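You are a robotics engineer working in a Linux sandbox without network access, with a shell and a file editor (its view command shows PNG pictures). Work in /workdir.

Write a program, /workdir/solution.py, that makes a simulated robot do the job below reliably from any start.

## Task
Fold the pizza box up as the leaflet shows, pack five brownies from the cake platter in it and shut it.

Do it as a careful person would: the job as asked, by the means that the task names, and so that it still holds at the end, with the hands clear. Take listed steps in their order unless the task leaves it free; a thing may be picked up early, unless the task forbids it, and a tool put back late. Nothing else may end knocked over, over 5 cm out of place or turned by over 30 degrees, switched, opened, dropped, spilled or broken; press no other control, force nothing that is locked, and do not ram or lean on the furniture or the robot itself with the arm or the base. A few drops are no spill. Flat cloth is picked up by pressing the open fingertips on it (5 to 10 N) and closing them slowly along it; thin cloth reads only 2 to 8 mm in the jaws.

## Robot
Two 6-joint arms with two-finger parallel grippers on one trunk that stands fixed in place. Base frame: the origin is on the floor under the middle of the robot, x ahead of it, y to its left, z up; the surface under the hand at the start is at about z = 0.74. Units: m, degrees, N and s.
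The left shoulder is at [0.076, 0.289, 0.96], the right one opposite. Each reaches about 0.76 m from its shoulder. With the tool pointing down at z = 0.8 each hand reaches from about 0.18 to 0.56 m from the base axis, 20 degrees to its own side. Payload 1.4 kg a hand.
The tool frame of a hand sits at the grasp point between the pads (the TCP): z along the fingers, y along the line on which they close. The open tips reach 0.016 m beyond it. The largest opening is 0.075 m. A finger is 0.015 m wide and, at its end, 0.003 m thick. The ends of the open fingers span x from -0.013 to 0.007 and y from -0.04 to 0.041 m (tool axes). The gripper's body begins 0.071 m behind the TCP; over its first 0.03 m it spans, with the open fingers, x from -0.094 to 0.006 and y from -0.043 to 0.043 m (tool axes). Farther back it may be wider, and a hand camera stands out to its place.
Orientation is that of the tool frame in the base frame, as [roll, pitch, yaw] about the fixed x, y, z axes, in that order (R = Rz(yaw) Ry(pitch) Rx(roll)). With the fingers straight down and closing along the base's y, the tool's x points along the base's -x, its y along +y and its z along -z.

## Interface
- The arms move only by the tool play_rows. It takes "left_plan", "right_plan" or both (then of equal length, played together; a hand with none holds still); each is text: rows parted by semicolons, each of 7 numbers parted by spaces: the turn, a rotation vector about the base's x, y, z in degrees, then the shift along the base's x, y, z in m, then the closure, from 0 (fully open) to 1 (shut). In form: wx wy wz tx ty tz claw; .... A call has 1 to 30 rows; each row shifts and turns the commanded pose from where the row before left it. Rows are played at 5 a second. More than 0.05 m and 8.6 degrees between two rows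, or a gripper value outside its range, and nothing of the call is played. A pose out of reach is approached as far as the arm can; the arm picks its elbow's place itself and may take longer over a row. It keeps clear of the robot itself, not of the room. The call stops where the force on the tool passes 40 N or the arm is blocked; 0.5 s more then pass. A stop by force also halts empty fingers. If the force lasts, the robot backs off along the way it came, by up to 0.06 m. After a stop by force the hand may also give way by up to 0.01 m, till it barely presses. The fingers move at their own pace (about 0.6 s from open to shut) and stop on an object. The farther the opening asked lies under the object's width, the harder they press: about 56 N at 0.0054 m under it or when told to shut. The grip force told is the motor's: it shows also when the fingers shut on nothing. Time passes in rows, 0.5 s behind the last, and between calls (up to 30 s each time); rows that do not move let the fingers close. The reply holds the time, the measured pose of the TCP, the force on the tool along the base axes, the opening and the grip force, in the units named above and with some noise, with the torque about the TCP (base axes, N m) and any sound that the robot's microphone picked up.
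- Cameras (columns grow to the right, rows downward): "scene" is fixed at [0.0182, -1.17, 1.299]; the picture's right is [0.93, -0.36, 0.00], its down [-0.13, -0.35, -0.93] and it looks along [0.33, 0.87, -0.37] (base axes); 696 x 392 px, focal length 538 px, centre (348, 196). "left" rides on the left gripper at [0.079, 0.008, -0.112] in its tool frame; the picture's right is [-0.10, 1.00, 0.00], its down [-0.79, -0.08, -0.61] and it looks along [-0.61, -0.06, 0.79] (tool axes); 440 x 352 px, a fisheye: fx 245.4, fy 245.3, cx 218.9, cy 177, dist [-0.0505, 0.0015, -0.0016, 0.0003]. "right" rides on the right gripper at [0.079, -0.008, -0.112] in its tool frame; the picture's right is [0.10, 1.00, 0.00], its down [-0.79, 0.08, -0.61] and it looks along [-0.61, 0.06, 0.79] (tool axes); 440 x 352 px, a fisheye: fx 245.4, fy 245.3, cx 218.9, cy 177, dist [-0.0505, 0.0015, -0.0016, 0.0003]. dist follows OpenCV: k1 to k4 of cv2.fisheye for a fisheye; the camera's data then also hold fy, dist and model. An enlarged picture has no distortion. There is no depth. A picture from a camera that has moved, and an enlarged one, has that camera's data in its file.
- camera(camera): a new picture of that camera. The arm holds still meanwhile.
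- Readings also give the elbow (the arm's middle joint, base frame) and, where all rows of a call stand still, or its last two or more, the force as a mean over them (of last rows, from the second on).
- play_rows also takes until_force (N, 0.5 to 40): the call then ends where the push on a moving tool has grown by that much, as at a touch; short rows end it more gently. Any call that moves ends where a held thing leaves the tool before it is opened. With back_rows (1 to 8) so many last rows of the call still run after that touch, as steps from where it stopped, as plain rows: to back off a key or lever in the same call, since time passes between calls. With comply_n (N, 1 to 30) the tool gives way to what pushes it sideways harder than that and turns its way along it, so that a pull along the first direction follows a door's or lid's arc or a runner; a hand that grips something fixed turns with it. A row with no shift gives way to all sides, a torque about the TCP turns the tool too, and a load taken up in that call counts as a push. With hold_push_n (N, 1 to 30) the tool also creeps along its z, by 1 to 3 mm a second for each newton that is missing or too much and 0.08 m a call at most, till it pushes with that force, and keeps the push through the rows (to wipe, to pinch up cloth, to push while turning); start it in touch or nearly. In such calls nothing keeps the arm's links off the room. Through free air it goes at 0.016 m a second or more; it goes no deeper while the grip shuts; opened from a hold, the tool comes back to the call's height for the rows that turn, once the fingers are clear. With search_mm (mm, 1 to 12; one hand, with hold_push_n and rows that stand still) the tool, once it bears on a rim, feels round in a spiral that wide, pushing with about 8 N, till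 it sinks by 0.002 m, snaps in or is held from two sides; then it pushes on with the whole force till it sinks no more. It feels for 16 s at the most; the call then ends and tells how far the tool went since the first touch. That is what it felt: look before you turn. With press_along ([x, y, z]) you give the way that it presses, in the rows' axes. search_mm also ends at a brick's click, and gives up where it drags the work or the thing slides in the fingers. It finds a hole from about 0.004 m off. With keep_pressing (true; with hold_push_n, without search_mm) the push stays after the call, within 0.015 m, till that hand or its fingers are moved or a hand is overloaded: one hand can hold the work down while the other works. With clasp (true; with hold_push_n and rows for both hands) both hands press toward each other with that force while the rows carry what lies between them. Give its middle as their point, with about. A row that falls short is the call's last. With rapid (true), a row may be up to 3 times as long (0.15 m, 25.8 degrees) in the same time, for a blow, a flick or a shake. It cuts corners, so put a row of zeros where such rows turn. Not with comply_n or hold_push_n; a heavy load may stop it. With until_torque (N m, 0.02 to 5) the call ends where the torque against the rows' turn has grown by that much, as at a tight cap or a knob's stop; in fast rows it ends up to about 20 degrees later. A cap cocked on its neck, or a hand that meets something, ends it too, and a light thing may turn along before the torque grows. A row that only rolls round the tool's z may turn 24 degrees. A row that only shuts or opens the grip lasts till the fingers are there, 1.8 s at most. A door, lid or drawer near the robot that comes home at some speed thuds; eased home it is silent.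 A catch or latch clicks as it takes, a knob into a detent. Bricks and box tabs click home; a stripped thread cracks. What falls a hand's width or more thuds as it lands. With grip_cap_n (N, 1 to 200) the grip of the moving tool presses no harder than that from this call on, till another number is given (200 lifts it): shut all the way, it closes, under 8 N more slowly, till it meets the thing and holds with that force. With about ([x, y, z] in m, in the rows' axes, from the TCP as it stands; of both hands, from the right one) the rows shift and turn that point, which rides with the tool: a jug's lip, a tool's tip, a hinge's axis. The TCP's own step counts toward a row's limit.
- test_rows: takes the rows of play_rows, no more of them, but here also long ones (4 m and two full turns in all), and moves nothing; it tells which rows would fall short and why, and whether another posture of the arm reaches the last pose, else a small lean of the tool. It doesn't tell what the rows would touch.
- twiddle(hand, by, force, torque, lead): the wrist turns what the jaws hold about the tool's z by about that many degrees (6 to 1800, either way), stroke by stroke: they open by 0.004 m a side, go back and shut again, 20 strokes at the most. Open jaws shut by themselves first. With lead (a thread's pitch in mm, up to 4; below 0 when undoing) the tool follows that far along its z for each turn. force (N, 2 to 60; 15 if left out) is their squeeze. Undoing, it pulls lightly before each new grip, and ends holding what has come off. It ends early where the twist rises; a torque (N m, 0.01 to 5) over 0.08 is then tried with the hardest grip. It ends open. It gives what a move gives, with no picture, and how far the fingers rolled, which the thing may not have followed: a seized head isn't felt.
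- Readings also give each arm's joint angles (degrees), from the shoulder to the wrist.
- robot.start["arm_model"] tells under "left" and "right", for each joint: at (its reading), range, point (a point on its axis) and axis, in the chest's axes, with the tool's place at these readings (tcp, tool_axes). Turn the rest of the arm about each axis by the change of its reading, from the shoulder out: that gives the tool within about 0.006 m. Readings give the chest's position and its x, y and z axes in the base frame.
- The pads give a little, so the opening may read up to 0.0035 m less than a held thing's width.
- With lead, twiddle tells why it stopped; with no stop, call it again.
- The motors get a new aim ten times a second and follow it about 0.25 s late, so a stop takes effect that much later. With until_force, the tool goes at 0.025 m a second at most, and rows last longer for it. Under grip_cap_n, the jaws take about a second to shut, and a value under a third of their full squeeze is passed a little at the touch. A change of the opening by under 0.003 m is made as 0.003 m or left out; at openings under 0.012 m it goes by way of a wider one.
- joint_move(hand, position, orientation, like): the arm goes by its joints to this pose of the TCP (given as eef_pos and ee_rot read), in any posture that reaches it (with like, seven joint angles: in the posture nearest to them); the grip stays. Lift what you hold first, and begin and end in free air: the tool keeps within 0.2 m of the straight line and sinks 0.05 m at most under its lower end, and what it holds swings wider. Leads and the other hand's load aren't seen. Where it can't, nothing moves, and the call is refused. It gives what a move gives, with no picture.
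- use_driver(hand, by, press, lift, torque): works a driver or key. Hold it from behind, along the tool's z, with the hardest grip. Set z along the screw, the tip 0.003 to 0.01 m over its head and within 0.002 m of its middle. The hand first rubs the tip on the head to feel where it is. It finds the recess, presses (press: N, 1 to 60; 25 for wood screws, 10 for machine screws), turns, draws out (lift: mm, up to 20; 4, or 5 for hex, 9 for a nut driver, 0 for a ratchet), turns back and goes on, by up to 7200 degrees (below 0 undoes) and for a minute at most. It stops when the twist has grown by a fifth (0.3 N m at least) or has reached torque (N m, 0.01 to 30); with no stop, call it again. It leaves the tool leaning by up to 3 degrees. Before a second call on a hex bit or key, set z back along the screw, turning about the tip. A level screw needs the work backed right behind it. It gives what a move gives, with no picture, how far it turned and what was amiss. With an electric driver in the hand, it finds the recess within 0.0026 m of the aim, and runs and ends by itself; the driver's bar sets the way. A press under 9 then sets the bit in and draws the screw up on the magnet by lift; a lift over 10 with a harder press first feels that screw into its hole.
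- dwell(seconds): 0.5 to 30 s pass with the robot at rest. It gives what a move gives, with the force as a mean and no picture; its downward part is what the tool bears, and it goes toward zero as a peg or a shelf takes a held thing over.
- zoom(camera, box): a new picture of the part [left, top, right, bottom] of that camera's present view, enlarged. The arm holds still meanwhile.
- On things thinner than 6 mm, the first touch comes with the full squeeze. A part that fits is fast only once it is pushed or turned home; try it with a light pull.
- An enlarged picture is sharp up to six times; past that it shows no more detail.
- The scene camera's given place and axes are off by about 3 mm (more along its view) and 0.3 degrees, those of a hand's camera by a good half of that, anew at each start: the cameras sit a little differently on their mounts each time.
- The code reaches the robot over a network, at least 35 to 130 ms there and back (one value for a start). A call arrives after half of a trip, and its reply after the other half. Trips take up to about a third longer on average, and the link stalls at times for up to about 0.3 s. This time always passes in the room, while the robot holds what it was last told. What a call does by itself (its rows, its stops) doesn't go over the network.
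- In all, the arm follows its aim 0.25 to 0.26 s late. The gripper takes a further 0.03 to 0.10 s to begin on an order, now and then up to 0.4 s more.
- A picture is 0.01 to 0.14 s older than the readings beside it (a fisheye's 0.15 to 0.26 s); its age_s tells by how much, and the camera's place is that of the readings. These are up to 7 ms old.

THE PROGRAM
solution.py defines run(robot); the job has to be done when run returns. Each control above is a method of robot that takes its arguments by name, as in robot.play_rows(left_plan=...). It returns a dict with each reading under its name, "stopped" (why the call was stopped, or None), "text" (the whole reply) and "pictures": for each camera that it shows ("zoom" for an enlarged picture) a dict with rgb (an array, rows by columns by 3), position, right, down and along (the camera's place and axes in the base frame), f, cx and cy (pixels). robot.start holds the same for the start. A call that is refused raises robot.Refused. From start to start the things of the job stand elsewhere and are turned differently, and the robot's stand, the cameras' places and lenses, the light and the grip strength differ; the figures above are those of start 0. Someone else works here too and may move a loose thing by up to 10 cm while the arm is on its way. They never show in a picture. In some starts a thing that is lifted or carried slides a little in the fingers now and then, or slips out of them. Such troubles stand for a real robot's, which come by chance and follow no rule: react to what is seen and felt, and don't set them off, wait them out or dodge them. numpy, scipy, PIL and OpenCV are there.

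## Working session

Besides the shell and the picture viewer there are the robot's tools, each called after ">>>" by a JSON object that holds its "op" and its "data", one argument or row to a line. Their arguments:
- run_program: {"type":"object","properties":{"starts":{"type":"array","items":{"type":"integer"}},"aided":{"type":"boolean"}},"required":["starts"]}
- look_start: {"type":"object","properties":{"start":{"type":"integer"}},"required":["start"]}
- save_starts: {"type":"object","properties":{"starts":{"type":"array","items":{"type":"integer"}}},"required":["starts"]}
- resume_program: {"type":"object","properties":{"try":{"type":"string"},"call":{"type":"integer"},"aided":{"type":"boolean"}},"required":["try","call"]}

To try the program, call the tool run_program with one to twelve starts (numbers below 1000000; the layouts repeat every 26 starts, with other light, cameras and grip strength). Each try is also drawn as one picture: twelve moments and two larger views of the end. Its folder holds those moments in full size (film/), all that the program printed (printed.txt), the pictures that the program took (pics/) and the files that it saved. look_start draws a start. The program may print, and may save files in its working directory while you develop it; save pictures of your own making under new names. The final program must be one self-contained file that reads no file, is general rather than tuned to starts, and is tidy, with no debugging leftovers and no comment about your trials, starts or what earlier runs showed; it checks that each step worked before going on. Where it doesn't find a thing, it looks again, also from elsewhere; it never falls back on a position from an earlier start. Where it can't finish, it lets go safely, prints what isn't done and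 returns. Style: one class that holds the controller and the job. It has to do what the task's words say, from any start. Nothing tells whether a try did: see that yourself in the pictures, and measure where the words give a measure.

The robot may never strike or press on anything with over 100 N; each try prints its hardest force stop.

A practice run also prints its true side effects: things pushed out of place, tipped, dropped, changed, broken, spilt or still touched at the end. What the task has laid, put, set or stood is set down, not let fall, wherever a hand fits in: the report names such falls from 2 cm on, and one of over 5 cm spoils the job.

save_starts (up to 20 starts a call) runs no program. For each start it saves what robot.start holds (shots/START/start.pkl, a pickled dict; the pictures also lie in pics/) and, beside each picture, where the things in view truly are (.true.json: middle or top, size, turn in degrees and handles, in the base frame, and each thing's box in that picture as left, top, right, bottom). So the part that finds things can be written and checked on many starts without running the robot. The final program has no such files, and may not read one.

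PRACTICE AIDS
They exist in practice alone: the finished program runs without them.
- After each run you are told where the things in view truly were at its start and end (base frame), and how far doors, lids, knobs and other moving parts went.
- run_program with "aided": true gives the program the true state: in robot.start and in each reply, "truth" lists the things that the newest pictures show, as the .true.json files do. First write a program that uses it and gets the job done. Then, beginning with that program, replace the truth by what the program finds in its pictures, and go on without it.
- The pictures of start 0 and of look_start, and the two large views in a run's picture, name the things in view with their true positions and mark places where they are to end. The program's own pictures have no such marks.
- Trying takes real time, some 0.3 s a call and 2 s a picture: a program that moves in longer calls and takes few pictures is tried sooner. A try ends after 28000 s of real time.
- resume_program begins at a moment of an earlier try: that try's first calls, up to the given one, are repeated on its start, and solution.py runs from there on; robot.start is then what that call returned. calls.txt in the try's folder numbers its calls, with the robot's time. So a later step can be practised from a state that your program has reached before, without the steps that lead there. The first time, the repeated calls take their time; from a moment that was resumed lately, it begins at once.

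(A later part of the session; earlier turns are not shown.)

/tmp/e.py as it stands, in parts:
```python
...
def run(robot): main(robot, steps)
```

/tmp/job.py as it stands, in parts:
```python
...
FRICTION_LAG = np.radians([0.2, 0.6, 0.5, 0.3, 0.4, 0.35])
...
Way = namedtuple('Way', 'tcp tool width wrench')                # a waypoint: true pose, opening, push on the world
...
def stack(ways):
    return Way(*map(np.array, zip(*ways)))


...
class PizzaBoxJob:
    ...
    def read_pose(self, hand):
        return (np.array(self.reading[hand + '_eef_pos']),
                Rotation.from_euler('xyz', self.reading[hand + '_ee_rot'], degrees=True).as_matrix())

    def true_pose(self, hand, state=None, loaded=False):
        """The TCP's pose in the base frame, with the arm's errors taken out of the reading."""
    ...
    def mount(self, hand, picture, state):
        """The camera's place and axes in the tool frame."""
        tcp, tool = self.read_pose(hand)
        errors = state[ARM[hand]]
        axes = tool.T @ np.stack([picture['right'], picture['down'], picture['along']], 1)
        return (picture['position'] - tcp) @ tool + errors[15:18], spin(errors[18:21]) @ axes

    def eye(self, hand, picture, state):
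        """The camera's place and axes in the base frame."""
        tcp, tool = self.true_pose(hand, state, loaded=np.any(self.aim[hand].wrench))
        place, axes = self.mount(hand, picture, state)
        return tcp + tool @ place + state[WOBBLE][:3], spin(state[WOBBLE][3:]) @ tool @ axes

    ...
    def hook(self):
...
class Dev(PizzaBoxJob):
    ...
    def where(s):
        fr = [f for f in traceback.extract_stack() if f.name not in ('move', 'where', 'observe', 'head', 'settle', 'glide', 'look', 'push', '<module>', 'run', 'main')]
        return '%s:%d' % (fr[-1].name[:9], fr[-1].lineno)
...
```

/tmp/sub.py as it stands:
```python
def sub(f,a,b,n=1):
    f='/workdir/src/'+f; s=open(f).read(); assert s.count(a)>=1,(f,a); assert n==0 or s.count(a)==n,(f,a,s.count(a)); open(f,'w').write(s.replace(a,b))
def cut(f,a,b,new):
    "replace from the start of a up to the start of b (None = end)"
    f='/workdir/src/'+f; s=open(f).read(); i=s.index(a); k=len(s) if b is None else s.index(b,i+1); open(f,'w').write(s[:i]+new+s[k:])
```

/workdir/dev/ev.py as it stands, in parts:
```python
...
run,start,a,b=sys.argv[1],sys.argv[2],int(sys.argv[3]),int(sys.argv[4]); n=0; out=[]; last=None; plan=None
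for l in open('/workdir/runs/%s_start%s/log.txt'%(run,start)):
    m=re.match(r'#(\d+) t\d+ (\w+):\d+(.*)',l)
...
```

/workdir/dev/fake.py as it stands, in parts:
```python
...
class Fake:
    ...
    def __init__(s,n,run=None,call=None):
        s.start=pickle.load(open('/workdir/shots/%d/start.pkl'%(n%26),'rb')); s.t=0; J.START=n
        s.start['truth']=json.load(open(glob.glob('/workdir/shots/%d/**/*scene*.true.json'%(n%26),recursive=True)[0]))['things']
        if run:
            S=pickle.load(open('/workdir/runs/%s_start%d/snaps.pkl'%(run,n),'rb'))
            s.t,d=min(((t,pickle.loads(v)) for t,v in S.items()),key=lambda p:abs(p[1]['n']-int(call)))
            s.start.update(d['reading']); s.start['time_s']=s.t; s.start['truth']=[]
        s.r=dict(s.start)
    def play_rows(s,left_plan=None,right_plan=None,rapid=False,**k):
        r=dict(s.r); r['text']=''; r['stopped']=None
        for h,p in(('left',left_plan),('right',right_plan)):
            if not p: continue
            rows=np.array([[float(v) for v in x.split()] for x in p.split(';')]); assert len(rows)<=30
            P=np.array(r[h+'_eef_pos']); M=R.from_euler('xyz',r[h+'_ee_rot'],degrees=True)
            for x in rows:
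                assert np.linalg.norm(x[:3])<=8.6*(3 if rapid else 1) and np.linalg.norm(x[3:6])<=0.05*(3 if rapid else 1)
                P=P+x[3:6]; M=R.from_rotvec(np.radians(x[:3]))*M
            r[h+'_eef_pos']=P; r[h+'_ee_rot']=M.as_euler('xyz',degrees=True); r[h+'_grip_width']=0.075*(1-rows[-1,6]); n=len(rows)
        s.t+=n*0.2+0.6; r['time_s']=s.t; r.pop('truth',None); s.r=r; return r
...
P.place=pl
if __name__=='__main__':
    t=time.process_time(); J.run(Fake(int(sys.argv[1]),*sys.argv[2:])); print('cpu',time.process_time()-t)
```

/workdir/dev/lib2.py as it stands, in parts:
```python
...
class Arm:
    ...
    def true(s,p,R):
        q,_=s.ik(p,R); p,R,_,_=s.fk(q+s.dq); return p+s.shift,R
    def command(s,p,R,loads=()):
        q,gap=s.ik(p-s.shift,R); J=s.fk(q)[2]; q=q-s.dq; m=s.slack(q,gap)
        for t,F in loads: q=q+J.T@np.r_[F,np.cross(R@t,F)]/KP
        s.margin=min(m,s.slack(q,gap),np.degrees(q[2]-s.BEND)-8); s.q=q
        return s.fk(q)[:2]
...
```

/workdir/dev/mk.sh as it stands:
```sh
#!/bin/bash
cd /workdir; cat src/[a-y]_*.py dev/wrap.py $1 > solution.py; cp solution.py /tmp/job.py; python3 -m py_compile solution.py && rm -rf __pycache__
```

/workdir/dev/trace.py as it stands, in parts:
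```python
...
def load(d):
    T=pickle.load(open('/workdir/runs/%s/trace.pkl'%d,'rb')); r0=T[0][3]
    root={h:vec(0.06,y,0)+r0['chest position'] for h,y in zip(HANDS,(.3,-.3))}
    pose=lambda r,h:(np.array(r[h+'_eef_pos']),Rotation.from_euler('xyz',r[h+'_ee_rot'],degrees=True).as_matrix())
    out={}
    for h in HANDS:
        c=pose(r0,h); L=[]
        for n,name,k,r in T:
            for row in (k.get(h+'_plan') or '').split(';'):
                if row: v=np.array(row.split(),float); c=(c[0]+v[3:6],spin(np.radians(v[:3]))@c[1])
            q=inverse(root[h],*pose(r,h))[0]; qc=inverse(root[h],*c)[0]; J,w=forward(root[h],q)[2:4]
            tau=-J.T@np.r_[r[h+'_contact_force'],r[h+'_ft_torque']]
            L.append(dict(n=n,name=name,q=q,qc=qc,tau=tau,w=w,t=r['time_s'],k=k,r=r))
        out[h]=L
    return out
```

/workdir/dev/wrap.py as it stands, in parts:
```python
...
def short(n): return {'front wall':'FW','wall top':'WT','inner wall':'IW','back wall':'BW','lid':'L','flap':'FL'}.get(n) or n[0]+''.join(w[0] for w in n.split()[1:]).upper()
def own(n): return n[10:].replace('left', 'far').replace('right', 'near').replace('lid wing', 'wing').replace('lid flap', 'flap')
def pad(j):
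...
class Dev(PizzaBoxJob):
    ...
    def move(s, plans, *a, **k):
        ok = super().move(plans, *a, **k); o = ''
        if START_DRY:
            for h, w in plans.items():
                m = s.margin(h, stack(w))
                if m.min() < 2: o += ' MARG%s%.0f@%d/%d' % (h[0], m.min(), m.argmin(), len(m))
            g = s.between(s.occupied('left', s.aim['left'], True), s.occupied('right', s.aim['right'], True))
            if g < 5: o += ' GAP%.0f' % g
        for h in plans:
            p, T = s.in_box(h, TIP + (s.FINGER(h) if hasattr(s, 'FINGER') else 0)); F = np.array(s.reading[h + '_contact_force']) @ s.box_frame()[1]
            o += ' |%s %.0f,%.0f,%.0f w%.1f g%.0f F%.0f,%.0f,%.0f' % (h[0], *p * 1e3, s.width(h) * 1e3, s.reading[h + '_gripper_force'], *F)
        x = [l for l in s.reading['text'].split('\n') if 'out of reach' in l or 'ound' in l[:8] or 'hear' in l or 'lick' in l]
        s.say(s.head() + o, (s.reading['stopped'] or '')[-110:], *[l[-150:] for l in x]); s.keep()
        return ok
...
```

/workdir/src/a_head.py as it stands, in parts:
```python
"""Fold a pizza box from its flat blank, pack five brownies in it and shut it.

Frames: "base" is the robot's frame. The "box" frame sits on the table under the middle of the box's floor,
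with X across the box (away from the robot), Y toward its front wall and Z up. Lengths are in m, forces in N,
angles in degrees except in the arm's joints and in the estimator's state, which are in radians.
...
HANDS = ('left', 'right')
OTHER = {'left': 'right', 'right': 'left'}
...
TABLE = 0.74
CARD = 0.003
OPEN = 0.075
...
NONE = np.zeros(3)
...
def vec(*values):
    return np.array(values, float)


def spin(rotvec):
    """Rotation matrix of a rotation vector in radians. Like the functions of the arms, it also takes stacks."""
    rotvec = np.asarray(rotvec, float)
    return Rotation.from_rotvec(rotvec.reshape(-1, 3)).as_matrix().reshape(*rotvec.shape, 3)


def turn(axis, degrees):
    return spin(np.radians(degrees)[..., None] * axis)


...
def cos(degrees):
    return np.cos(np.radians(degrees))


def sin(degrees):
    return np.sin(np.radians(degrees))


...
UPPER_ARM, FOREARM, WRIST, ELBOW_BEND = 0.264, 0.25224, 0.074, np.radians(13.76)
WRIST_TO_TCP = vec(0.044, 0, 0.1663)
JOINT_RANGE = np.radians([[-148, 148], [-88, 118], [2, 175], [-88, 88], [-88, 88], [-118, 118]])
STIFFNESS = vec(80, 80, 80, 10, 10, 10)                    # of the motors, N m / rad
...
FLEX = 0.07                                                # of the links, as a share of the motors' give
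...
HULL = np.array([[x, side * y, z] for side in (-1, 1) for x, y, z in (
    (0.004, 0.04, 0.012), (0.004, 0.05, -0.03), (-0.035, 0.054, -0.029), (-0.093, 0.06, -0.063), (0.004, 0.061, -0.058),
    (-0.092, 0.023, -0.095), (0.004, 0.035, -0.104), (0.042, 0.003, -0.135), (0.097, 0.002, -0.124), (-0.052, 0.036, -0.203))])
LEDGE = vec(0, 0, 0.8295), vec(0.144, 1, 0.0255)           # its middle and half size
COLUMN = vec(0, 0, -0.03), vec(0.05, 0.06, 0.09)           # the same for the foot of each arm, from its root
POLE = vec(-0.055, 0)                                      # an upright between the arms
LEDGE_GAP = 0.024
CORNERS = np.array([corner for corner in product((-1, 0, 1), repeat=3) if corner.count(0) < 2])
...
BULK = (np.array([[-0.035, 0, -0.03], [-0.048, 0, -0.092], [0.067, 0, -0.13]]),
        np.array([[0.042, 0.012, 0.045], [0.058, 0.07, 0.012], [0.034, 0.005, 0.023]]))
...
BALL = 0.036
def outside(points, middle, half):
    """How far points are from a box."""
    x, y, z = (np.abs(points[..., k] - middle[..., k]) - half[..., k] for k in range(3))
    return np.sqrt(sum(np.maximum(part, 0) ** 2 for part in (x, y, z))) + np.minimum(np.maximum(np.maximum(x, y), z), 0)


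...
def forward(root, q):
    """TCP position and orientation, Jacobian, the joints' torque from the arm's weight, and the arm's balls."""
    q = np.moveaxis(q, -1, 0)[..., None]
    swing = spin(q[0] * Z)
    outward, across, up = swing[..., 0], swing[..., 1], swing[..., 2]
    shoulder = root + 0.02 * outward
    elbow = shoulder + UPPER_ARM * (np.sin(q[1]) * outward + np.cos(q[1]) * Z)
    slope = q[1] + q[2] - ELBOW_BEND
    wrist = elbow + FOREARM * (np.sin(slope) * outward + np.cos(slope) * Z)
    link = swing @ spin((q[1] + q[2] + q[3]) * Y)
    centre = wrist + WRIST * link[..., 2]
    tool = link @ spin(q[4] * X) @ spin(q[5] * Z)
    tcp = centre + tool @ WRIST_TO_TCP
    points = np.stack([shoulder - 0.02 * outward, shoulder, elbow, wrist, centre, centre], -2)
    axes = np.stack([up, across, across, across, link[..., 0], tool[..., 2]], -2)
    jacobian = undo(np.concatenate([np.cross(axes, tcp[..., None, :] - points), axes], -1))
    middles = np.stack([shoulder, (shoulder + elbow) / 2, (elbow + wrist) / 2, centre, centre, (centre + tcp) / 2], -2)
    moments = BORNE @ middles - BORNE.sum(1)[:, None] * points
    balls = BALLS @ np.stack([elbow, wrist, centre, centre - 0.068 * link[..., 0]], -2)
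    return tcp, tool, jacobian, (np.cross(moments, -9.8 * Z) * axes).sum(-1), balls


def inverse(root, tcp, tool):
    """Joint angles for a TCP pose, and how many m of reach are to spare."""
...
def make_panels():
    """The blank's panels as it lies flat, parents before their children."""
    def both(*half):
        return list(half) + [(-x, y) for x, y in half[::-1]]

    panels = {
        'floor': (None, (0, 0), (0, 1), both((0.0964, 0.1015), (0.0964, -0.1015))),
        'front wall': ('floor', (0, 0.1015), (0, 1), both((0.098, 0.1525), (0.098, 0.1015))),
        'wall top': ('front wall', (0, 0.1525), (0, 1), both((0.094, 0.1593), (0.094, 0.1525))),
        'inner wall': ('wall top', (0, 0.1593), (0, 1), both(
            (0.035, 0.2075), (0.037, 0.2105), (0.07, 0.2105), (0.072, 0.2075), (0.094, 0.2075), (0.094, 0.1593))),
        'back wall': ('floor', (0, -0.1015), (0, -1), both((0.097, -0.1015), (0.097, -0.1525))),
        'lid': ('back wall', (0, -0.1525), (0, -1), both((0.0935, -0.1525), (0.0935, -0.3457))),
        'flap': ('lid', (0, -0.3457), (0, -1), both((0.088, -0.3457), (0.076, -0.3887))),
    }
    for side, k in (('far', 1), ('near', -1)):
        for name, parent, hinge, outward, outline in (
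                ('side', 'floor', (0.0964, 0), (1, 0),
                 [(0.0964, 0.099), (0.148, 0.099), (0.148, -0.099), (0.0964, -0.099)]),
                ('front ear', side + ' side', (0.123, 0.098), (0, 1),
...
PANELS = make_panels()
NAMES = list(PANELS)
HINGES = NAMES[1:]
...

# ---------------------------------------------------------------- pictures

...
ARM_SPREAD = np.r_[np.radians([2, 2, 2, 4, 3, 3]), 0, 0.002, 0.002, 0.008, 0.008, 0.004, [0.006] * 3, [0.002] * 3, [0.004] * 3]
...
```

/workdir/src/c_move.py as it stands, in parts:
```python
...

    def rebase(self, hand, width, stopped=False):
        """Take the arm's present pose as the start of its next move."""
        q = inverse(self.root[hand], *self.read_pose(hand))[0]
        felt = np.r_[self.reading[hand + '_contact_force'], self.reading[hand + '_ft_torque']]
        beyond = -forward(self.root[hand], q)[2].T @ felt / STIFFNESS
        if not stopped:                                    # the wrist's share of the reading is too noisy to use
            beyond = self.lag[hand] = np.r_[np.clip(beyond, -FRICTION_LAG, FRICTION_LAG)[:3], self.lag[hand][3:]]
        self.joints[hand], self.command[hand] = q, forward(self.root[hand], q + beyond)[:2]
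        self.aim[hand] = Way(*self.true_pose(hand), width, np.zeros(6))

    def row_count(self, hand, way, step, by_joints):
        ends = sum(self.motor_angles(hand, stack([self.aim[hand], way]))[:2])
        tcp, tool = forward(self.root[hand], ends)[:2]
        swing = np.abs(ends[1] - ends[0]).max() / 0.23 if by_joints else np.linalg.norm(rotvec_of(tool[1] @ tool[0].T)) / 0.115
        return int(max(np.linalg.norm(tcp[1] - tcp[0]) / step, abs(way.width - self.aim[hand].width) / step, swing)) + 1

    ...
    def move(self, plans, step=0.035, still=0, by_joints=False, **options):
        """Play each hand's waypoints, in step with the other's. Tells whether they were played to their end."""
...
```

```bash
mkdir -p /workdir/dev/rep; cd /workdir; cat > dev/rep/geo.py <<'E'
# frozen copy of the geometry, so that the replica does not change with the program
exec(open('/workdir/dev/rep/head0.py').read())
E
sed -n '1,/^class GiveUp/p' src/a_head.py | sed '$d' > dev/rep/head0.py
cat > dev/rep/world.py <<'E'
"""My own physics stand-in for the robot and the box, built from measurements. Development only."""
import mujoco, pickle, json, glob, copy, numpy as np
from geo import *
TRUE = {n: 'pizza box ' + n.replace('far', 'left').replace('near', 'right').replace('wing', 'lid wing').replace('flap', 'lid flap') for n in HINGES}
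LENGTH = {'front wall': .196, 'wall top': .188, 'inner wall': .188, 'back wall': .194, 'lid': .187, 'flap': .176, 'side': .198, 'ear': .047, 'wing': .18}
P0 = dict(density=0.75, moment=1.0, keep=0.58, band=0.07, damp=0.012, mu_table=0.55, mu_pad=0.75, mu_card=0.45, dt=0.002, imp=0.998, tc=0.006,
          impratio=10, arm_fric=1.0, err=1.0, arm=4e-5, ear=1.0, noslip=0, slot=(0.0905, 0.0968))
def f(a): return ' '.join('%.6g' % v for v in np.ravel(a))
def prism(o, z0=-CARD / 2, z1=CARD / 2): return np.r_[np.c_[o[:, :2], [z0] * len(o)], np.c_[o[:, :2], [z1] * len(o)]]
def rect(x0, x1, y0, y1): return np.array([(x0, y0), (x1, y0), (x1, y1), (x0, y1)])
def layout(n):
    d = '/workdir/shots/%d' % (n % 26); s = pickle.load(open(d + '/start.pkl', 'rb'))
    T = {}
    for p in glob.glob(d + '/**/*.true.json', recursive=True):
        for t in json.load(open(p))['things']: T[t['name'], tuple(t.get('centre', ()))] = t
    T = list(T.values()); b = [t for t in T if t['name'] == 'pizza box'][0]
    return s, vec(*b['centre'][:2], (b['yaw'] + 360) % 360 - 180), [vec(*t['centre'][:2], t['yaw']) for t in T if t['name'] == 'brownie']
def build(P, roots, brownies):
    meshes = []
    def mesh(v, cls, name='', mass=None):
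        meshes.append('<mesh name="m%d" vertex="%s"/>' % (len(meshes), f(v)))
        return '<geom type="mesh" mesh="m%d" class="%s" %s %s/>' % (len(meshes) - 1, cls, 'name="%s"' % name if name else '', '' if mass is None else 'mass="%g"' % mass)
    def box(x0, x1, y0, y1, cls, z0=-CARD / 2, z1=CARD / 2, extra=''):
        return '<geom type="box" class="%s" pos="%s" size="%s" %s/>' % (cls, f([(x0 + x1) / 2, (y0 + y1) / 2, (z0 + z1) / 2]), f(np.abs([x1 - x0, y1 - y0, z1 - z0]) / 2), extra)
    def panel(name):
        p = PANELS[name]; o = p.outline[:, :2] - p.hinge[:2]; s0, s1 = P['slot']
        if name == 'floor':
            g = box(-.0964, .0964, -.1015, s0, 'card') + box(-.0964, .0964, s1, .1015, 'card') + ''.join(box(a, b, s0, s1, 'card') for a, b in ((-.0964, -.074), (-.033, .033), (.074, .0964)))
        elif name == 'inner wall':
            g = box(-.094, .094, 0, .0482, 'card') + ''.join(box(k * .037, k * .07, .0482, .0512, 'card') for k in (1, -1))
        elif len(o) == 4 and name != 'flap': g = box(o[:, 0].min(), o[:, 0].max(), o[:, 1].min(), o[:, 1].max(), 'card')
        else: g = mesh(prism(o), 'card')
        if p.parent is None: head = '<body name="floor" pos="0.4 0 0.7415"><freejoint name="box"/>'
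        else:
            L = LENGTH.get(name) or LENGTH[name.split()[-1]]
            head = '<body name="%s" pos="%s"><joint name="%s" axis="%s" damping="%g" armature="%g" range="%s" solreflimit="0.006 1" solimplimit="0.99 0.999 0.01" solimpfriction="0.99 0.999 0.001" frictionloss="0.001" stiffness="0.1"/>' % (
                name, f(p.hinge - PANELS[p.parent].hinge), name, f(np.cross(p.outward, Z)), P['damp'] * L / .2, P['arm'] * (0.25 + 0.75 * L / .2), '-1.5 1.6' if name == 'wall top' else '-2.5 3.05')
        return head + g + ''.join(panel(c) for c in NAMES if PANELS[c].parent == name) + '</body>'
    def arm(h):
        I = lambda m, p: '<inertial mass="%g" pos="%s" diaginertia="%s"/>' % (m, f(p), f([m * 0.004] * 3))
        J = lambda k, ax: '<joint name="%s%d" axis="%s" armature="%g" damping="%g" frictionloss="0.1" solimpfriction="0.999 0.9999 0.001" solreffriction="0.004 1"/>' % (h, k, ax, (0.032, 0.004)[k > 2], (5, 1.2)[k > 2])
        fore = FOREARM * vec(-np.sin(ELBOW_BEND), 0, np.cos(ELBOW_BEND)); fingers = ''
        for k in (1, -1):
            v = [(x, k * y, z) for z in (0.016, -0.066) for x in (0.007, -0.0196 + 0.6 * z) for y in (0, 0.0062 - 0.2 * z)]
            fingers += '<body name="%sf%d" gravcomp="1">%s<joint name="%sf%d" type="slide" axis="0 %d 0" range="0 0.0375" armature="0.3" damping="25" solreflimit="0.004 1" solimplimit="0.99 0.999 0.001"/>%s</body>' % (h, k, I(0.05, NONE), h, k, k, mesh(v, 'pad', '%sf%d' % (h, k)))
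        body = (box(-.094, .006, -.043, .043, 'hull', -.104, -.071) + box(-.08, -.008, -.036, .036, 'hull', -.2, -.104) + box(.0, .097, -.012, .012, 'stick', -.15, -.118))
        return ('<body name="{h}0" pos="%s" gravcomp="1">%s%s<body pos="0.02 0 0" gravcomp="1">%s%s<body pos="0 0 %g" gravcomp="1">%s%s<body pos="%s" gravcomp="1">%s%s'
                '<body pos="0 0 %g" gravcomp="1">%s%s<body gravcomp="1">%s%s<body name="{h}" pos="%s" gravcomp="1">%s%s%s' + '</body>' * 7).format(h=h) % (
            f(roots[h]), I(.5, NONE), J(0, '0 0 1'), I(1.5, [0, 0, .13]), J(1, '0 1 0'), UPPER_ARM, I(1, fore / 2), J(2, '0 1 0'), f(fore), I(.45, [0, 0, .05]), J(3, '0 1 0'),
            WRIST, I(.4, NONE), J(4, '1 0 0'), I(.6, [0, 0, .06]), J(5, '0 0 1'), f(WRIST_TO_TCP), I(.1, [0, 0, -.1]), body, fingers)
    bx = np.mean([b[0] for b in brownies]); by = np.mean([b[1] for b in brownies])
    world = box(bx - .386, bx + .5, -.8, .8, 'table', .7, TABLE, 'name="table"') + box(bx - .035, bx + .035, by - .2, by + .2, 'table', TABLE, TABLE + .007, 'name="platter"')
    for i, b in enumerate(brownies):
        world += '<body name="b%d" pos="%s" euler="0 0 %g"><freejoint/><geom class="cake" type="box" size="0.024 0.024 0.01" mass="0.04"/></body>' % (i, f([*b[:2], .757]), np.radians(b[2]))
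    bodies = panel('floor') + ''.join(arm(h) for h in HANDS)
    soft = 'solref="%g 1" solimp="%g %g 0.001"' % (P['tc'], P['imp'] - .003, P['imp'])
    return '''<mujoco><compiler angle="radian"/><option timestep="%g" integrator="implicitfast" cone="elliptic" impratio="%g" noslip_iterations="%d" iterations="30" tolerance="1e-7"><flag multiccd="enable" sleep="enable"/></option>
<default><geom %s/><default class="card"><geom density="%g" friction="%g" contype="1" conaffinity="15" priority="0" rgba="0.85 0.7 0.5 1"/></default>
<default class="table"><geom friction="%g" priority="1" contype="2" conaffinity="13" rgba="0.55 0.55 0.57 1"/></default>
<default class="pad"><geom friction="%g 0.003" condim="3" priority="2" contype="4" conaffinity="11" rgba="0.12 0.12 0.12 1"/></default>
<default class="hull"><geom friction="0.5" priority="2" contype="4" conaffinity="11" rgba="0.13 0.13 0.13 1"/></default>
<default class="stick"><geom friction="0.5" priority="2" contype="4" conaffinity="11" group="4"/></default>
<default class="cake"><geom friction="0.8" priority="3" contype="8" conaffinity="15" solref="0.02 1" solimp="0.85 0.9 0.001" rgba="0.55 0.33 0.25 1"/></default></default>
<asset>%s</asset><worldbody>%s%s</worldbody><equality>%s</equality><actuator>%s</actuator></mujoco>''' % (
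        P['dt'], P['impratio'], P['noslip'], soft, P['density'] / CARD, P['mu_card'], P['mu_table'], P['mu_pad'], ''.join(meshes), bodies, world,
        ''.join('<joint joint1="%sf1" joint2="%sf-1" solref="0.004 1" solimp="0.99 0.999 0.001"/>' % (h, h) for h in HANDS),
        ''.join(''.join('<position joint="%s%d" kp="%g"/>' % (h, k, STIFFNESS[k] / (1 + FLEX)) for k in range(6)) + '<position joint="%sf1" kp="41500" kv="150" forcerange="-112 112"/>' % h for h in HANDS))
RAYS = {}
class World:
    class Refused(Exception): pass
    def __init__(s, n, blind=False, **P):
        s.P = P = {**P0, **P}; s.rng = rng = np.random.default_rng(n); s.blind = blind; s.n = n
        st, place, brownies = layout(n); s.cams = {h: {k: v for k, v in st['pictures'][h].items() if k != 'rgb'} for h in HANDS}; s.chest = np.array(st['chest position'])
        for k, sp in (('moment', .15), ('keep', .03), ('mu_table', .1), ('mu_pad', .08)): P[k] *= 1 + sp * rng.uniform(-1, 1)
        s.root = {h: vec(.06, y, 0) + s.chest for h, y in zip(HANDS, (.3, -.3))}; s.err = {h: rng.normal(size=21).clip(-2, 2) * ARM_SPREAD * .7 * P['err'] for h in HANDS}
        for h in HANDS: s.err[h][6:12] = np.abs(s.err[h][6:12]) * .5
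        s.wave = {h: (rng.normal(size=(6, 6)) * 2, rng.uniform(0, 7, 6)) for h in HANDS}; s.phase = rng.uniform(0, 7, (4, 12))
        s.m = m = mujoco.MjModel.from_xml_string(build(P, {h: s.root[h] + s.err[h][12:15] for h in HANDS}, brownies)); s.d = d = mujoco.MjData(m)
        s.hj = np.array([m.joint(h).id for h in HINGES]); s.hq, s.hv = m.jnt_qposadr[s.hj], m.jnt_dofadr[s.hj]
        s.M = np.array([(LENGTH.get(h) or LENGTH[h.split()[-1]]) * (P['ear'] if 'ear' in h.split() else 1) for h in HINGES]) * P['moment']; s.rest = np.zeros(len(HINGES)); s.peak = np.zeros(len(HINGES))
        s.aq = {h: m.joint(h + '0').qposadr[0] + np.arange(6) for h in HANDS}; s.av = {h: m.joint(h + '0').dofadr[0] + np.arange(6) for h in HANDS}
        s.allq, s.allv = np.r_[s.aq['left'], s.aq['right']], np.r_[s.av['left'], s.av['right']]
        s.fq = {h: [m.joint('%sf%d' % (h, k)).qposadr[0] for k in (1, -1)] for h in HANDS}; s.act = {h: 7 * i + np.arange(6) for i, h in enumerate(HANDS)}
        s.fric = np.tile(np.radians([.25, .62, .4, .3, .36, .3]) * STIFFNESS, 2) * P['arm_fric']
        s.cmd, s.qc, s.off, s.wgoal, s.wnow, s.cap, s.queue, s.mount = {}, {}, {}, {}, {}, {}, [], {}
        s.heard, s.clicked, s.hardest, s.t, s.events, s.hook = [], [False, False], 0, 0.0, [], None
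        s.set_box(place)
        for h in HANDS:
            pose = np.array(st[h + '_eef_pos']), Rotation.from_euler('xyz', st[h + '_ee_rot'], degrees=True).as_matrix(); c = s.cams[h]
            s.mount[h] = (np.array(c['position']) - pose[0]) @ pose[1], pose[1].T @ np.stack([c['right'], c['down'], c['along']], 1)
            s.put_hand(h, *pose); s.cap[h] = 56
        s.advance(0.2); s.t = 0; s.start = s.reply(); s.start['pictures'] = {h: s.picture(h) for h in HANDS}
    # ---- set-up and truth
    def set_box(s, place, rests={}):
        a = np.radians(place[2]) / 2; s.d.qpos[:7] = *place[:2], TABLE + CARD / 2, np.cos(a), 0, 0, np.sin(a); s.d.qvel[:] = 0
        for k, v in rests.items():
            i = HINGES.index(k); r, a = v if np.ndim(v) else (v - 3 * (v > 30), v); s.rest[i] = np.radians(r); s.d.qpos[s.hq[i]] = np.radians(a)
        s.hinges(); mujoco.mj_forward(s.m, s.d)
    def bias(s, h, q):
        e = s.err[h]; A, ph = s.wave[h]; return e[:6] + e[6:12] * forward(s.root[h], q)[3] + np.radians(.18) * s.P['err'] * np.sin(A @ q + ph)
    def put_hand(s, h, tcp, tool, width=OPEN):
        q = inverse(s.root[h], tcp, tool)[0]; s.cmd[h] = tcp, tool; s.qc[h] = q; s.off[h] = s.bias(h, q); s.d.qpos[s.aq[h]] = s.d.ctrl[s.act[h]] = q + s.off[h]
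        s.d.qpos[s.fq[h]] = width / 2; s.wgoal[h] = s.wnow[h] = width; s.d.ctrl[s.act[h][-1] + 1] = width / 2; s.queue = []; mujoco.mj_forward(s.m, s.d)
    def angles(s): return dict(zip(HINGES, np.degrees(s.d.qpos[s.hq])))
    def box(s):
        b = s.d.body('floor'); R = b.xmat.reshape(3, 3); return b.xpos - R[:, 2] * CARD / 2, R
    def place(s):
        o, R = s.box(); return vec(*o[:2], np.degrees(np.arctan2(R[1, 0], R[0, 0])))
    def tool(s, h): b = s.d.body(h); return b.xpos.copy(), b.xmat.reshape(3, 3).copy()
    def truth(s):
        p = s.place(); T = [dict(name='pizza box', centre=[*p[:2], .741], yaw=p[2] + 180, tilt=round(np.degrees(np.arccos(min(s.box()[1][2, 2], 1)))))]
        return T + [dict(name=TRUE[h], now=a) for h, a in s.angles().items()] + [dict(name='brownie', centre=s.d.body('b%d' % i).xpos.copy(), yaw=0) for i in range(5)]
    def wrench(s, h):
        mujoco.mj_rnePostConstraint(s.m, s.d); W = sum(s.d.body(n).cfrc_ext for n in (h, h + 'f1', h + 'f-1'))
        return np.r_[W[3:], W[:3] + np.cross(s.d.subtree_com[s.m.body(h + '0').id] - s.d.body(h).xpos, W[3:])]
    def contacts(s, least=0.5):
        out = {}; F = np.zeros(6)
        for i, c in enumerate(s.d.contact):
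            mujoco.mj_contactForce(s.m, s.d, i, F); k = tuple(sorted(s.m.geom(g).name or s.m.body(s.m.geom_bodyid[g]).name for g in c.geom)); out[k] = out.get(k, 0) + F[0]
        return {k: v for k, v in out.items() if v > least}
    # ---- dynamics
    def hinges(s):
        th, k = s.d.qpos[s.hq], s.P['keep']; e0 = np.radians(15); e = e0 + np.abs(s.rest) * (1 - k) / k
        over = th - s.rest; ex = np.sign(over) * np.maximum(np.abs(over) - e, 0)
        s.rest += ex * np.where(ex * s.rest >= 0, k, 1); e = e0 + np.abs(s.rest) * (1 - k) / k; s.peak = np.maximum(s.peak, th)
        M = s.M * (0.72 + 0.2 * (np.abs(s.rest) + e) / 1.57)
        s.m.jnt_stiffness[s.hj] = M / e; s.m.qpos_spring[s.hq] = s.rest; s.m.dof_frictionloss[s.hv] = s.P['band'] * M
    def advance(s, T):
        m, d = s.m, s.d; n = round(0.02 / s.P['dt'])
        for _ in range(round(T / 0.02)):
            while s.queue and s.queue[0][0] <= s.t + 1e-6:
                _, h, q, w = s.queue.pop(0)
                if q is not None: d.ctrl[s.act[h]] = q
                if w is not None: s.wgoal[h] = w
            for h in HANDS:
                a = s.act[h][-1] + 1; w = 2 * d.qpos[s.fq[h][0]]; v = 0.0028 if s.cap[h] > 50 else 0.0015 if s.cap[h] >= 8 else 0.0008
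                s.wnow[h] = min(max(s.wnow[h] + min(max(s.wgoal[h] - s.wnow[h], -v), 0.0028), w - 0.0056), w + 0.0056); d.ctrl[a] = s.wnow[h] / 2; m.actuator_forcerange[a, 0] = -2 * s.cap[h] * (1.15 if s.cap[h] < 18 else 1)
            q = d.qpos[s.allq]; m.dof_frictionloss[s.allv] = s.fric * (1 + .3 * np.sin(170 * q + s.phase[0]) + .3 * np.sin(61 * q + s.phase[1])) * np.where(np.abs(d.qvel[s.allv]) < .002, 1.25, 1)
            d.qfrc_applied[s.allv] = s.fric * .35 * np.sin(23 * q + s.phase[2])
            s.hinges(); mujoco.mj_step(m, d, n); s.t += 0.02
            if not all(s.clicked) and d.qpos[s.hq[1]] > 1.39 and d.qpos[s.hq[0]] > 1.4:
                o, R = s.box(); b = d.body('inner wall')
                for i, k in enumerate((1, -1)):
                    p = (b.xpos + b.xmat.reshape(3, 3) @ vec(k * .053, .0512, 0) - o) @ R
                    if not s.clicked[i] and p[2] < 0.0024 and p[1] > .088: s.clicked[i] = True; s.heard.append('click')
            if s.hook: s.hook(s)
    def read_q(s, h):
        q = s.d.qpos[s.aq[h]] - s.off[h]; return q + (s.qc[h] - q) * FLEX / (1 + FLEX)
    def reply(s, stopped=None, text=''):
        r = {'time_s': round(s.t, 3), 'stopped': stopped, 'text': text + (stopped or ''), 'chest position': s.chest, 'pictures': {}, 'truth': s.truth()}
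        for h in HANDS:
            tcp, tool = forward(s.root[h], s.read_q(h))[:2]; W = s.wrench(h)
            r.update({h + '_eef_pos': tcp.round(4), h + '_ee_rot': Rotation.from_matrix(tool).as_euler('xyz', degrees=True).round(1), h + '_contact_force': W[:3] + s.rng.normal(size=3) * 1.3,
                      h + '_ft_torque': W[3:] + s.rng.normal(size=3) * .08, h + '_grip_width': round(max(2 * s.d.qpos[s.fq[h][0]], 0), 4), h + '_gripper_force': max(0, -s.d.actuator_force[s.act[h][-1] + 1] / 2) * (s.wgoal[h] < .0745) + 56 * (s.wgoal[h] < 1e-4 and s.d.qpos[s.fq[h][0]] < 3e-4)})
        if s.heard: r['heard'] = ', '.join(s.heard); r['text'] += '\nheard: ' + r['heard']; s.heard = []
        return r
    def barred(s, h, tcp, tool):
        q, spare = inverse(s.root[h], tcp, tool)
        if spare < 0: return 'too far'
        bad = np.nonzero((q < JOINT_RANGE[:, 0]) | (q > JOINT_RANGE[:, 1]))[0]
        if len(bad): return 'joint %d at its limit' % (bad[0] + 1)
        def room(h, q):
            tcp, tool, *_, balls = forward(s.root[h], q); halves = BULK[1] + 2 * s.d.qpos[s.fq[h][0]] * np.outer(X, Y / 2)
            return tcp, tool, halves, tcp + (BULK[0][:, None] + halves[:, None] * CORNERS).reshape(-1, 3) @ tool.T, balls
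        a = room(h, q); hull = tcp + HULL @ tool.T
        if min((outside(hull, *LEDGE) - LEDGE_GAP - .012 * (np.abs(hull[:, 1]) > .22)).min(), outside(hull - s.root[h], *COLUMN).min() - LEDGE_GAP,
               np.linalg.norm(hull[:, :2] - POLE, axis=1).min() - .046, np.linalg.norm(a[4][1:4, :2] - POLE, axis=1).min() - .09) < 0: return 'it would meet the robot'
        if np.linalg.norm(tcp - s.cmd[OTHER[h]][0]) < 0.6:
            b = room(OTHER[h], s.read_q(OTHER[h])); gaps = [np.linalg.norm(a[4][:, None] - b[4], axis=-1).min() - 2 * BALL]
            for (p, R, hv, _, _), (*_, corners, balls) in ((a, b), (b, a)):
                for pts, rad in ((corners, 0), (balls, BALL)): gaps += [outside((pts - p) @ R, mid, hv[k]).min() - rad for k, mid in enumerate(BULK[0])]
            was, s.gap = getattr(s, 'gaps', {}).get(h, 1), min(gaps); s.gaps = {**getattr(s, 'gaps', {}), h: s.gap}
            if s.gap < 0 and s.gap < was: s.gaps[h] = was; return 'it would meet the other arm'
    def play_rows(s, left_plan=None, right_plan=None, rapid=False, grip_cap_n=None):
        rows = {h: np.array([r.split() for r in p.split(';')], float) for h, p in (('left', left_plan), ('right', right_plan)) if p}; n = len(list(rows.values())[0]); k = 3 if rapid else 1
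        for R in rows.values():
            if len(R) != n or n > 30 or np.linalg.norm(R[:, :3], axis=1).max() > 8.6 * k or np.linalg.norm(R[:, 3:6], axis=1).max() > .05 * k or not np.isfinite(R).all(): raise s.Refused('rows')
        for h in rows:
            if grip_cap_n: s.cap[h] = min(grip_cap_n, 56)
        s.advance(0.08); text = ''; claw = {h: s.wgoal[h] for h in rows}
        for i in range(n):
            step = {}
            for h, R in rows.items():
                c = s.cmd[h]; step[h] = None
                if np.any(R[i, :6]):
                    end = c[0] + R[i, 3:6], spin(np.radians(R[i, :3])) @ c[1]; why = s.barred(h, *end)
                    if why:
                        if why not in text: text += '\n%s hand out of reach in row %d: %s' % (h, i + 1, why); s.events.append((s.t, h, why))
                    else: s.cmd[h] = end; step[h] = s.qc[h], inverse(s.root[h], *end)[0]; s.qc[h] = step[h][1]; s.off[h] = s.bias(h, s.read_q(h))
            for j, share in enumerate((.5, 1)):
                for h, R in rows.items():
                    q = None if step[h] is None else step[h][0] + share * (step[h][1] - step[h][0]) + s.off[h]
                    s.queue.append((s.t + .1 * j + .14, h, q, None)); s.queue.append((s.t + .06, h, None, OPEN * (1 - R[i, 6])))
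            s.queue.sort(key=lambda e: e[0]); s.advance(0.2)
            for h, R in rows.items():
                w = OPEN * (1 - R[i, 6])
                if step[h] is None and abs(w - claw[h]) > .001 and all(v is None for v in step.values()):
                    for _ in range(8):
                        if abs(s.d.qvel[s.av[h][-1] + 1]) < .002: break
                        s.advance(0.2)
                claw[h] = w
            for h in HANDS:
                F = np.linalg.norm(s.wrench(h)[:3]); s.hardest = max(s.hardest, F); lagging = np.linalg.norm(s.cmd[h][0] - forward(s.root[h], s.read_q(h))[0])
                if F > 40 or (lagging > .11 and np.abs(s.d.qvel[s.av[h]]).max() < .05):
                    s.queue = []; s.events.append((s.t, h, 'stop %.0f' % F))
                    for g in HANDS:
                        s.qc[g] = s.read_q(g); s.cmd[g] = forward(s.root[g], s.qc[g])[:2]; s.d.ctrl[s.act[g]] = s.qc[g] + s.off[g]
                    s.advance(0.5); return s.reply('in row %d the force on the %s hand passed its limit (%.0f N)' % (i + 1, h, F), text)
        s.advance(0.5); return s.reply(None, text)
    def dwell(s, seconds): s.advance(seconds + .5); return s.reply()
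    # ---- pictures
    def rays(s, h):
        if (s.n % 26, h) not in RAYS:
            c = s.cams[h]; v, u = np.indices((352, 440)); p = np.stack([(u - c['cx']) / c['f'], (v - c['cy']) / c['fy']], -1); r = np.linalg.norm(p, axis=-1) + 1e-9
            a = np.linspace(0, 1.6, 400); th = np.interp(r, a * np.polyval([*c['dist'][::-1], 1], a ** 2), a)
            RAYS[s.n % 26, h] = np.concatenate([p * (np.sin(th) / r)[..., None], np.cos(th)[..., None]], -1).reshape(-1, 3)
        return RAYS[s.n % 26, h]
    def render(s, origin, rays, shape):
        m, d = s.m, s.d; rays = rays.astype(np.float32); depth = np.full(len(rays), 9, np.float32); col = np.full((len(rays), 3), (.4, .4, .43), np.float32)
        if not hasattr(s, 'planes'):
            from scipy.spatial import ConvexHull; s.planes = {}
            for g in range(m.ngeom):
                if m.geom_group[g] == 4: continue
                if m.geom_type[g] == 6: s.planes[g] = np.c_[np.r_[np.eye(3), -np.eye(3)], -np.tile(m.geom_size[g], 2)]
                else: k = m.geom_dataid[g]; s.planes[g] = np.unique(ConvexHull(m.mesh_vert[m.mesh_vertadr[k]:][:m.mesh_vertnum[k]]).equations.round(5), axis=0)
        for g, E in s.planes.items():
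            c = d.geom_xpos[g] - origin; D = np.linalg.norm(c); r = m.geom_rbound[g]
            idx = np.nonzero(rays @ (c / D).astype(np.float32) > np.sqrt(1 - (r / D) ** 2))[0] if D > r else np.arange(len(rays))
            if not len(idx): continue
            N = E[:, :3] @ d.geom_xmat[g].reshape(3, 3).T; gap = (N @ c - E[:, 3]).astype(np.float32); rate = N.astype(np.float32) @ rays[idx].T
            if (gap > 0).all(): continue
            with np.errstate(divide='ignore', invalid='ignore'): t = gap[:, None] / rate
            front = gap < 0; tin = np.where(rate[front] < 0, t[front], 9); enter = tin.max(0); leave = np.where(rate[~front] > 0, t[~front], 9).min(0)
            hit = (enter < leave) & (enter < depth[idx]); face = tin[:, hit].argmax(0); depth[idx[hit]] = enter[hit]
            shade = (.72 + .28 * N[front] @ vec(.3, .2, .93))[face]; colour = np.tile(m.geom_rgba[g, :3], (len(face), 1))
            if m.geom_contype[g] == 8: colour[N[front][face, 2] < .7] = (.25, .2, .19)
            col[idx[hit]] = colour * shade[:, None]
        return (col.reshape(*shape, 3) * 255).clip(0, 255).astype(np.uint8)
    def picture(s, h):
        tcp, tool = forward(s.root[h], s.read_q(h))[:2]; p, A = s.mount[h]; axes = tool @ A
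        out = {**s.cams[h], 'position': tcp + tool @ p, 'right': axes[:, 0], 'down': axes[:, 1], 'along': axes[:, 2]}
        if not s.blind:
            o, R = s.tool(h); e = s.err[h]; out['rgb'] = cv2.GaussianBlur(s.render(o + R @ (p + e[15:18]), s.rays(h) @ (R @ spin(e[18:21]) @ A).T, (352, 440)), (0, 0), .7)
        return out
    def camera(s, camera):
        s.advance(0.1); r = s.reply(); r['pictures'] = {camera: s.picture(camera)}; return r
    def view(s, az=0, el=20, at=(0, 0.1, 0.04), half=0.12, size=(220, 300)):
        """Far view of the box; az=0 looks along +X from the robot's side."""
        o, R = s.box(); R = turn(Z, s.place()[2]); fw = R @ vec(cos(az) * cos(el), sin(az) * cos(el), -sin(el)); rt = np.cross(fw, Z); rt /= np.linalg.norm(rt); dn = np.cross(fw, rt)
        v, u = np.indices(size); k = half / (size[1] / 2) / 1.5; rays = (fw + ((u - size[1] / 2) * k)[..., None] * rt + ((v - size[0] / 2) * k)[..., None] * dn).reshape(-1, 3)
        keep = s.m.geom_rgba.copy()
        for i, n in enumerate(NAMES): s.m.geom_rgba[s.m.geom_bodyid == s.m.body(n).id, :3] = cv2.cvtColor(np.uint8([[[(i * 47) % 180, 110, 240]]]), cv2.COLOR_HSV2RGB)[0, 0] / 255
        s.m.geom_rgba[s.m.geom_contype == 4, :3] = .3
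        im = s.render(o + R @ vec(*at) - 1.5 * fw, rays / np.linalg.norm(rays, axis=1)[:, None], size); s.m.geom_rgba[:] = keep; return im
E
cd dev/rep; cat > /tmp/r.py <<'E'
import sys,time; sys.path.insert(0,'/workdir/dev/rep')
from world import *
t=time.time(); w=World(1); print('build',time.time()-t, w.m.nv, w.m.body_subtreemass[w.m.body('floor').id])
t=time.time(); w.advance(2); print('step',time.time()-t, w.d.ncon)
t=time.time(); p=w.picture('right'); print('pic',time.time()-t)
a=cv2.imread(glob.glob('/workdir/shots/1/**/*right*.png',recursive=True)[0])
cv2.imwrite('/tmp/a.png',np.c_['1',a,p['rgb'][...,::-1]])
print({k:v for k,v in w.start.items() if k not in('pictures','truth')})
E
python3 /tmp/r.py
```

```text
build 0.31457018852233887 66 0.11786167512992331
step 0.03598833084106445 0
pic 0.060335636138916016
{'time_s': 0, 'stopped': None, 'text': '', 'chest position': array([ 1.000e-04, -1.000e-04,  9.601e-01]), 'left_eef_pos': array([0.3535, 0.1783, 0.9535]), 'left_ee_rot': array([179.8,   0.4, 179.9]), 'left_contact_force': array([-0.74716105, -1.52510631,  0.82907651]), 'left_ft_torque': array([0.10538608, 0.03944225, 0.01289275]), 'left_grip_width': np.float64(0.075), 'left_gripper_force': 0, 'right_eef_pos': array([ 0.2942, -0.1578,  1.0064]), 'right_ee_rot': array([ 179.3,    0.2, -179.9]), 'right_contact_force': array([-1.2118864 ,  3.73303754,  1.14433621]), 'right_ft_torque': array([-0.09114357, -0.06237103,  0.00695834]), 'right_grip_width': np.float64(0.075), 'right_gripper_force': 0}
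```

View /tmp/a.png

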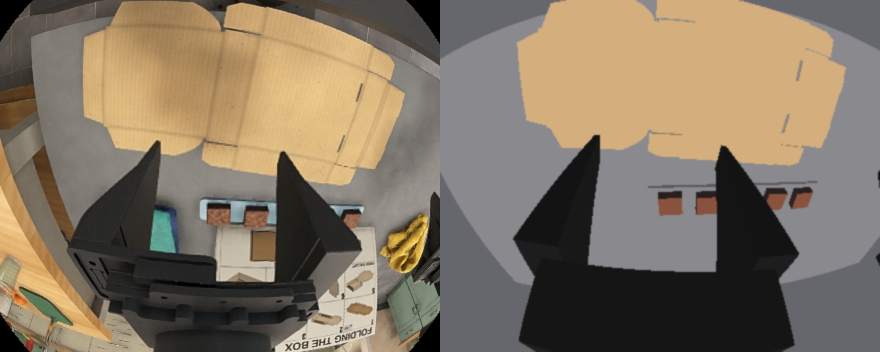

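```bash
cd /workdir
cat > dev/rep/run.py <<'E'
# run.py STARTS [k=v ...]: run /tmp/job.py in the replica
import sys,os,time,io,contextlib; os.environ['OMP_NUM_THREADS']=os.environ['OPENBLAS_NUM_THREADS']='1'
sys.path[:0]=['/workdir/dev/rep','/tmp']
from world import *
from multiprocessing import Pool
cv2.setNumThreads(1)
def one(n):
    D='/tmp/rep/start%d'%n; os.makedirs(D,exist_ok=True); os.chdir(D); import job; job.START=n
    t=time.time(); w=World(n,**PAR); o=io.StringIO()
    with contextlib.redirect_stdout(o): job.run(w)
    return '%d: %s | real %.0fs hardest %.0f'%(n,o.getvalue().replace('\n',' '),time.time()-t,w.hardest)
PAR={a.split('=')[0]:eval(a.split('=')[1]) for a in sys.argv[2:]}
if __name__=='__main__':
    with Pool(2,maxtasksperchild=1) as p:
        for r in p.imap(one,eval('[%s]'%sys.argv[1])): print(r,flush=True)
E
sed -i "s#for l in open('/workdir/runs/%s_start%s/log.txt'%(run,start))#for l in open('/tmp/rep/start%s/log.txt'%start if run=='rep' else '/workdir/runs/%s_start%s/log.txt'%(run,start))#" dev/ev.py; cat dev/lg.sh
echo "def run(robot): main(robot, lambda j: j.go(), retire=True)" > /tmp/e.py; dev/mk.sh /tmp/e.py; timeout 550 python3 dev/rep/run.py 1,4,13,0
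```

```text
#!/bin/bash
# lg.sh RUN START FROM TO [regex]: compact log
awk -v a=$3 -v b=$4 '/^#[0-9]+ /{n=substr($1,2)+0} n>=a&&n<=b' /workdir/runs/$1_start$2/log.txt | grep -E "${5:-.}" | sed -E 's/ g[0-9]{2} / /g; s/ g0 / /g; s/ w0.0//g; s/ w7[45]\.[0-9]//g; s/(left|right) hand out of reach.*(would meet the|joint) ([a-z0-9]+).*short by ([0-9.]+) m.*/OOR \3 \4/; s/ t[0-9]+ / /; s/:[0-9]+//; s/ cpu.*//; s/[a-zA-Z]+~-?[01]\(-?[012]\)±[0-9]+ ?//g; s/ +/ /g' | cut -c1-${W:-150}
1: stage1 #14 t18; stage2 #150 t214; stage3 #181 t261; stage4 #254 t367; GIVEUP the front wall does not lock MARK stop #473 t703 FW=48 WT=34 IW=15 fS=73 fFE=77 fBE=45 nS=74 nFE=88 nBE=82; MARK end #477 t710 FW=45 WT=32 IW=14 fS=74 fFE=74 fBE=45 nS=74 nFE=85 nBE=82;  | real 213s hardest 67
4: stage1 #14 t17; GIVEUP the box cannot be brought to where it can be worked on MARK stop #52 t69 ; MARK end #55 t73 ;  | real 61s hardest 67
13: stage1 #14 t17; GIVEUP the box cannot be brought to where it can be worked on MARK stop #204 t282 fS=67; MARK end #207 t289 fS=67;  | real 151s hardest 56
0: stage1 #14 t17; stage2 #198 t269; stage3 #240 t327; GIVEUP an ear does not stay folded in MARK stop #339 t469 IW=3 fS=70 fFE=82 fBE=78 nS=84 nFE=-24 nBE=-43; MARK end #342 t474 IW=3 fS=70 fFE=82 fBE=78 nS=84 nFE=-24 nBE=-43;  | real 125s hardest 68
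```

```bash
cd /workdir; cp -r src dev/old/src12
python3 - <<'E'
exec(open('/tmp/sub.py').read())
cut('c_move','    def rebase(self','    def row_count(self','''    def rebase(self, hand, width, stopped=False):
        """Take the arm's present pose as the start of its next move. After a stop the robot does so, too."""
        q = inverse(self.root[hand], *self.read_pose(hand))[0]
        lag = 0 * q if stopped else inverse(self.root[hand], *self.command[hand])[0] - q
        self.lag[hand] = np.clip(lag, -2.5 * FRICTION_LAG, 2.5 * FRICTION_LAG)
        self.joints[hand], self.command[hand] = q, forward(self.root[hand], q + self.lag[hand])[:2]
        self.aim[hand] = Way(*self.true_pose(hand), width, np.zeros(6))

''')
E
cat /tmp/sub.py; grep -n "def rebase" -A9 src/c_move.py | head -12
```

```text
def sub(f,a,b,n=1):
    f='/workdir/src/'+f; s=open(f).read(); assert s.count(a)>=1,(f,a); assert n==0 or s.count(a)==n,(f,a,s.count(a)); open(f,'w').write(s.replace(a,b))
def cut(f,a,b,new):
    "replace from the start of a up to the start of b (None = end)"
    f='/workdir/src/'+f; s=open(f).read(); i=s.index(a); k=len(s) if b is None else s.index(b,i+1); open(f,'w').write(s[:i]+new+s[k:])
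88:    def rebase(self, hand, width, stopped=False):
89-        """Take the arm's present pose as the start of its next move."""
90-        q = inverse(self.root[hand], *self.read_pose(hand))[0]
91-        felt = np.r_[self.reading[hand + '_contact_force'], self.reading[hand + '_ft_torque']]
92-        beyond = -forward(self.root[hand], q)[2].T @ felt / STIFFNESS
93-        if not stopped:                                    # the wrist's share of the reading is too noisy to use
94-            beyond = self.lag[hand] = np.r_[np.clip(beyond, -FRICTION_LAG, FRICTION_LAG)[:3], self.lag[hand][3:]]
95-        self.joints[hand], self.command[hand] = q, forward(self.root[hand], q + beyond)[:2]
96-        self.aim[hand] = Way(*self.true_pose(hand), width, np.zeros(6))
97-Traceback (most recent call last):
  File "<stdin>", line 2, in <module>
  File "<string>", line 5, in cut
FileNotFoundError: [Errno 2] No such file or directory: '/workdir/src/c_move'
```

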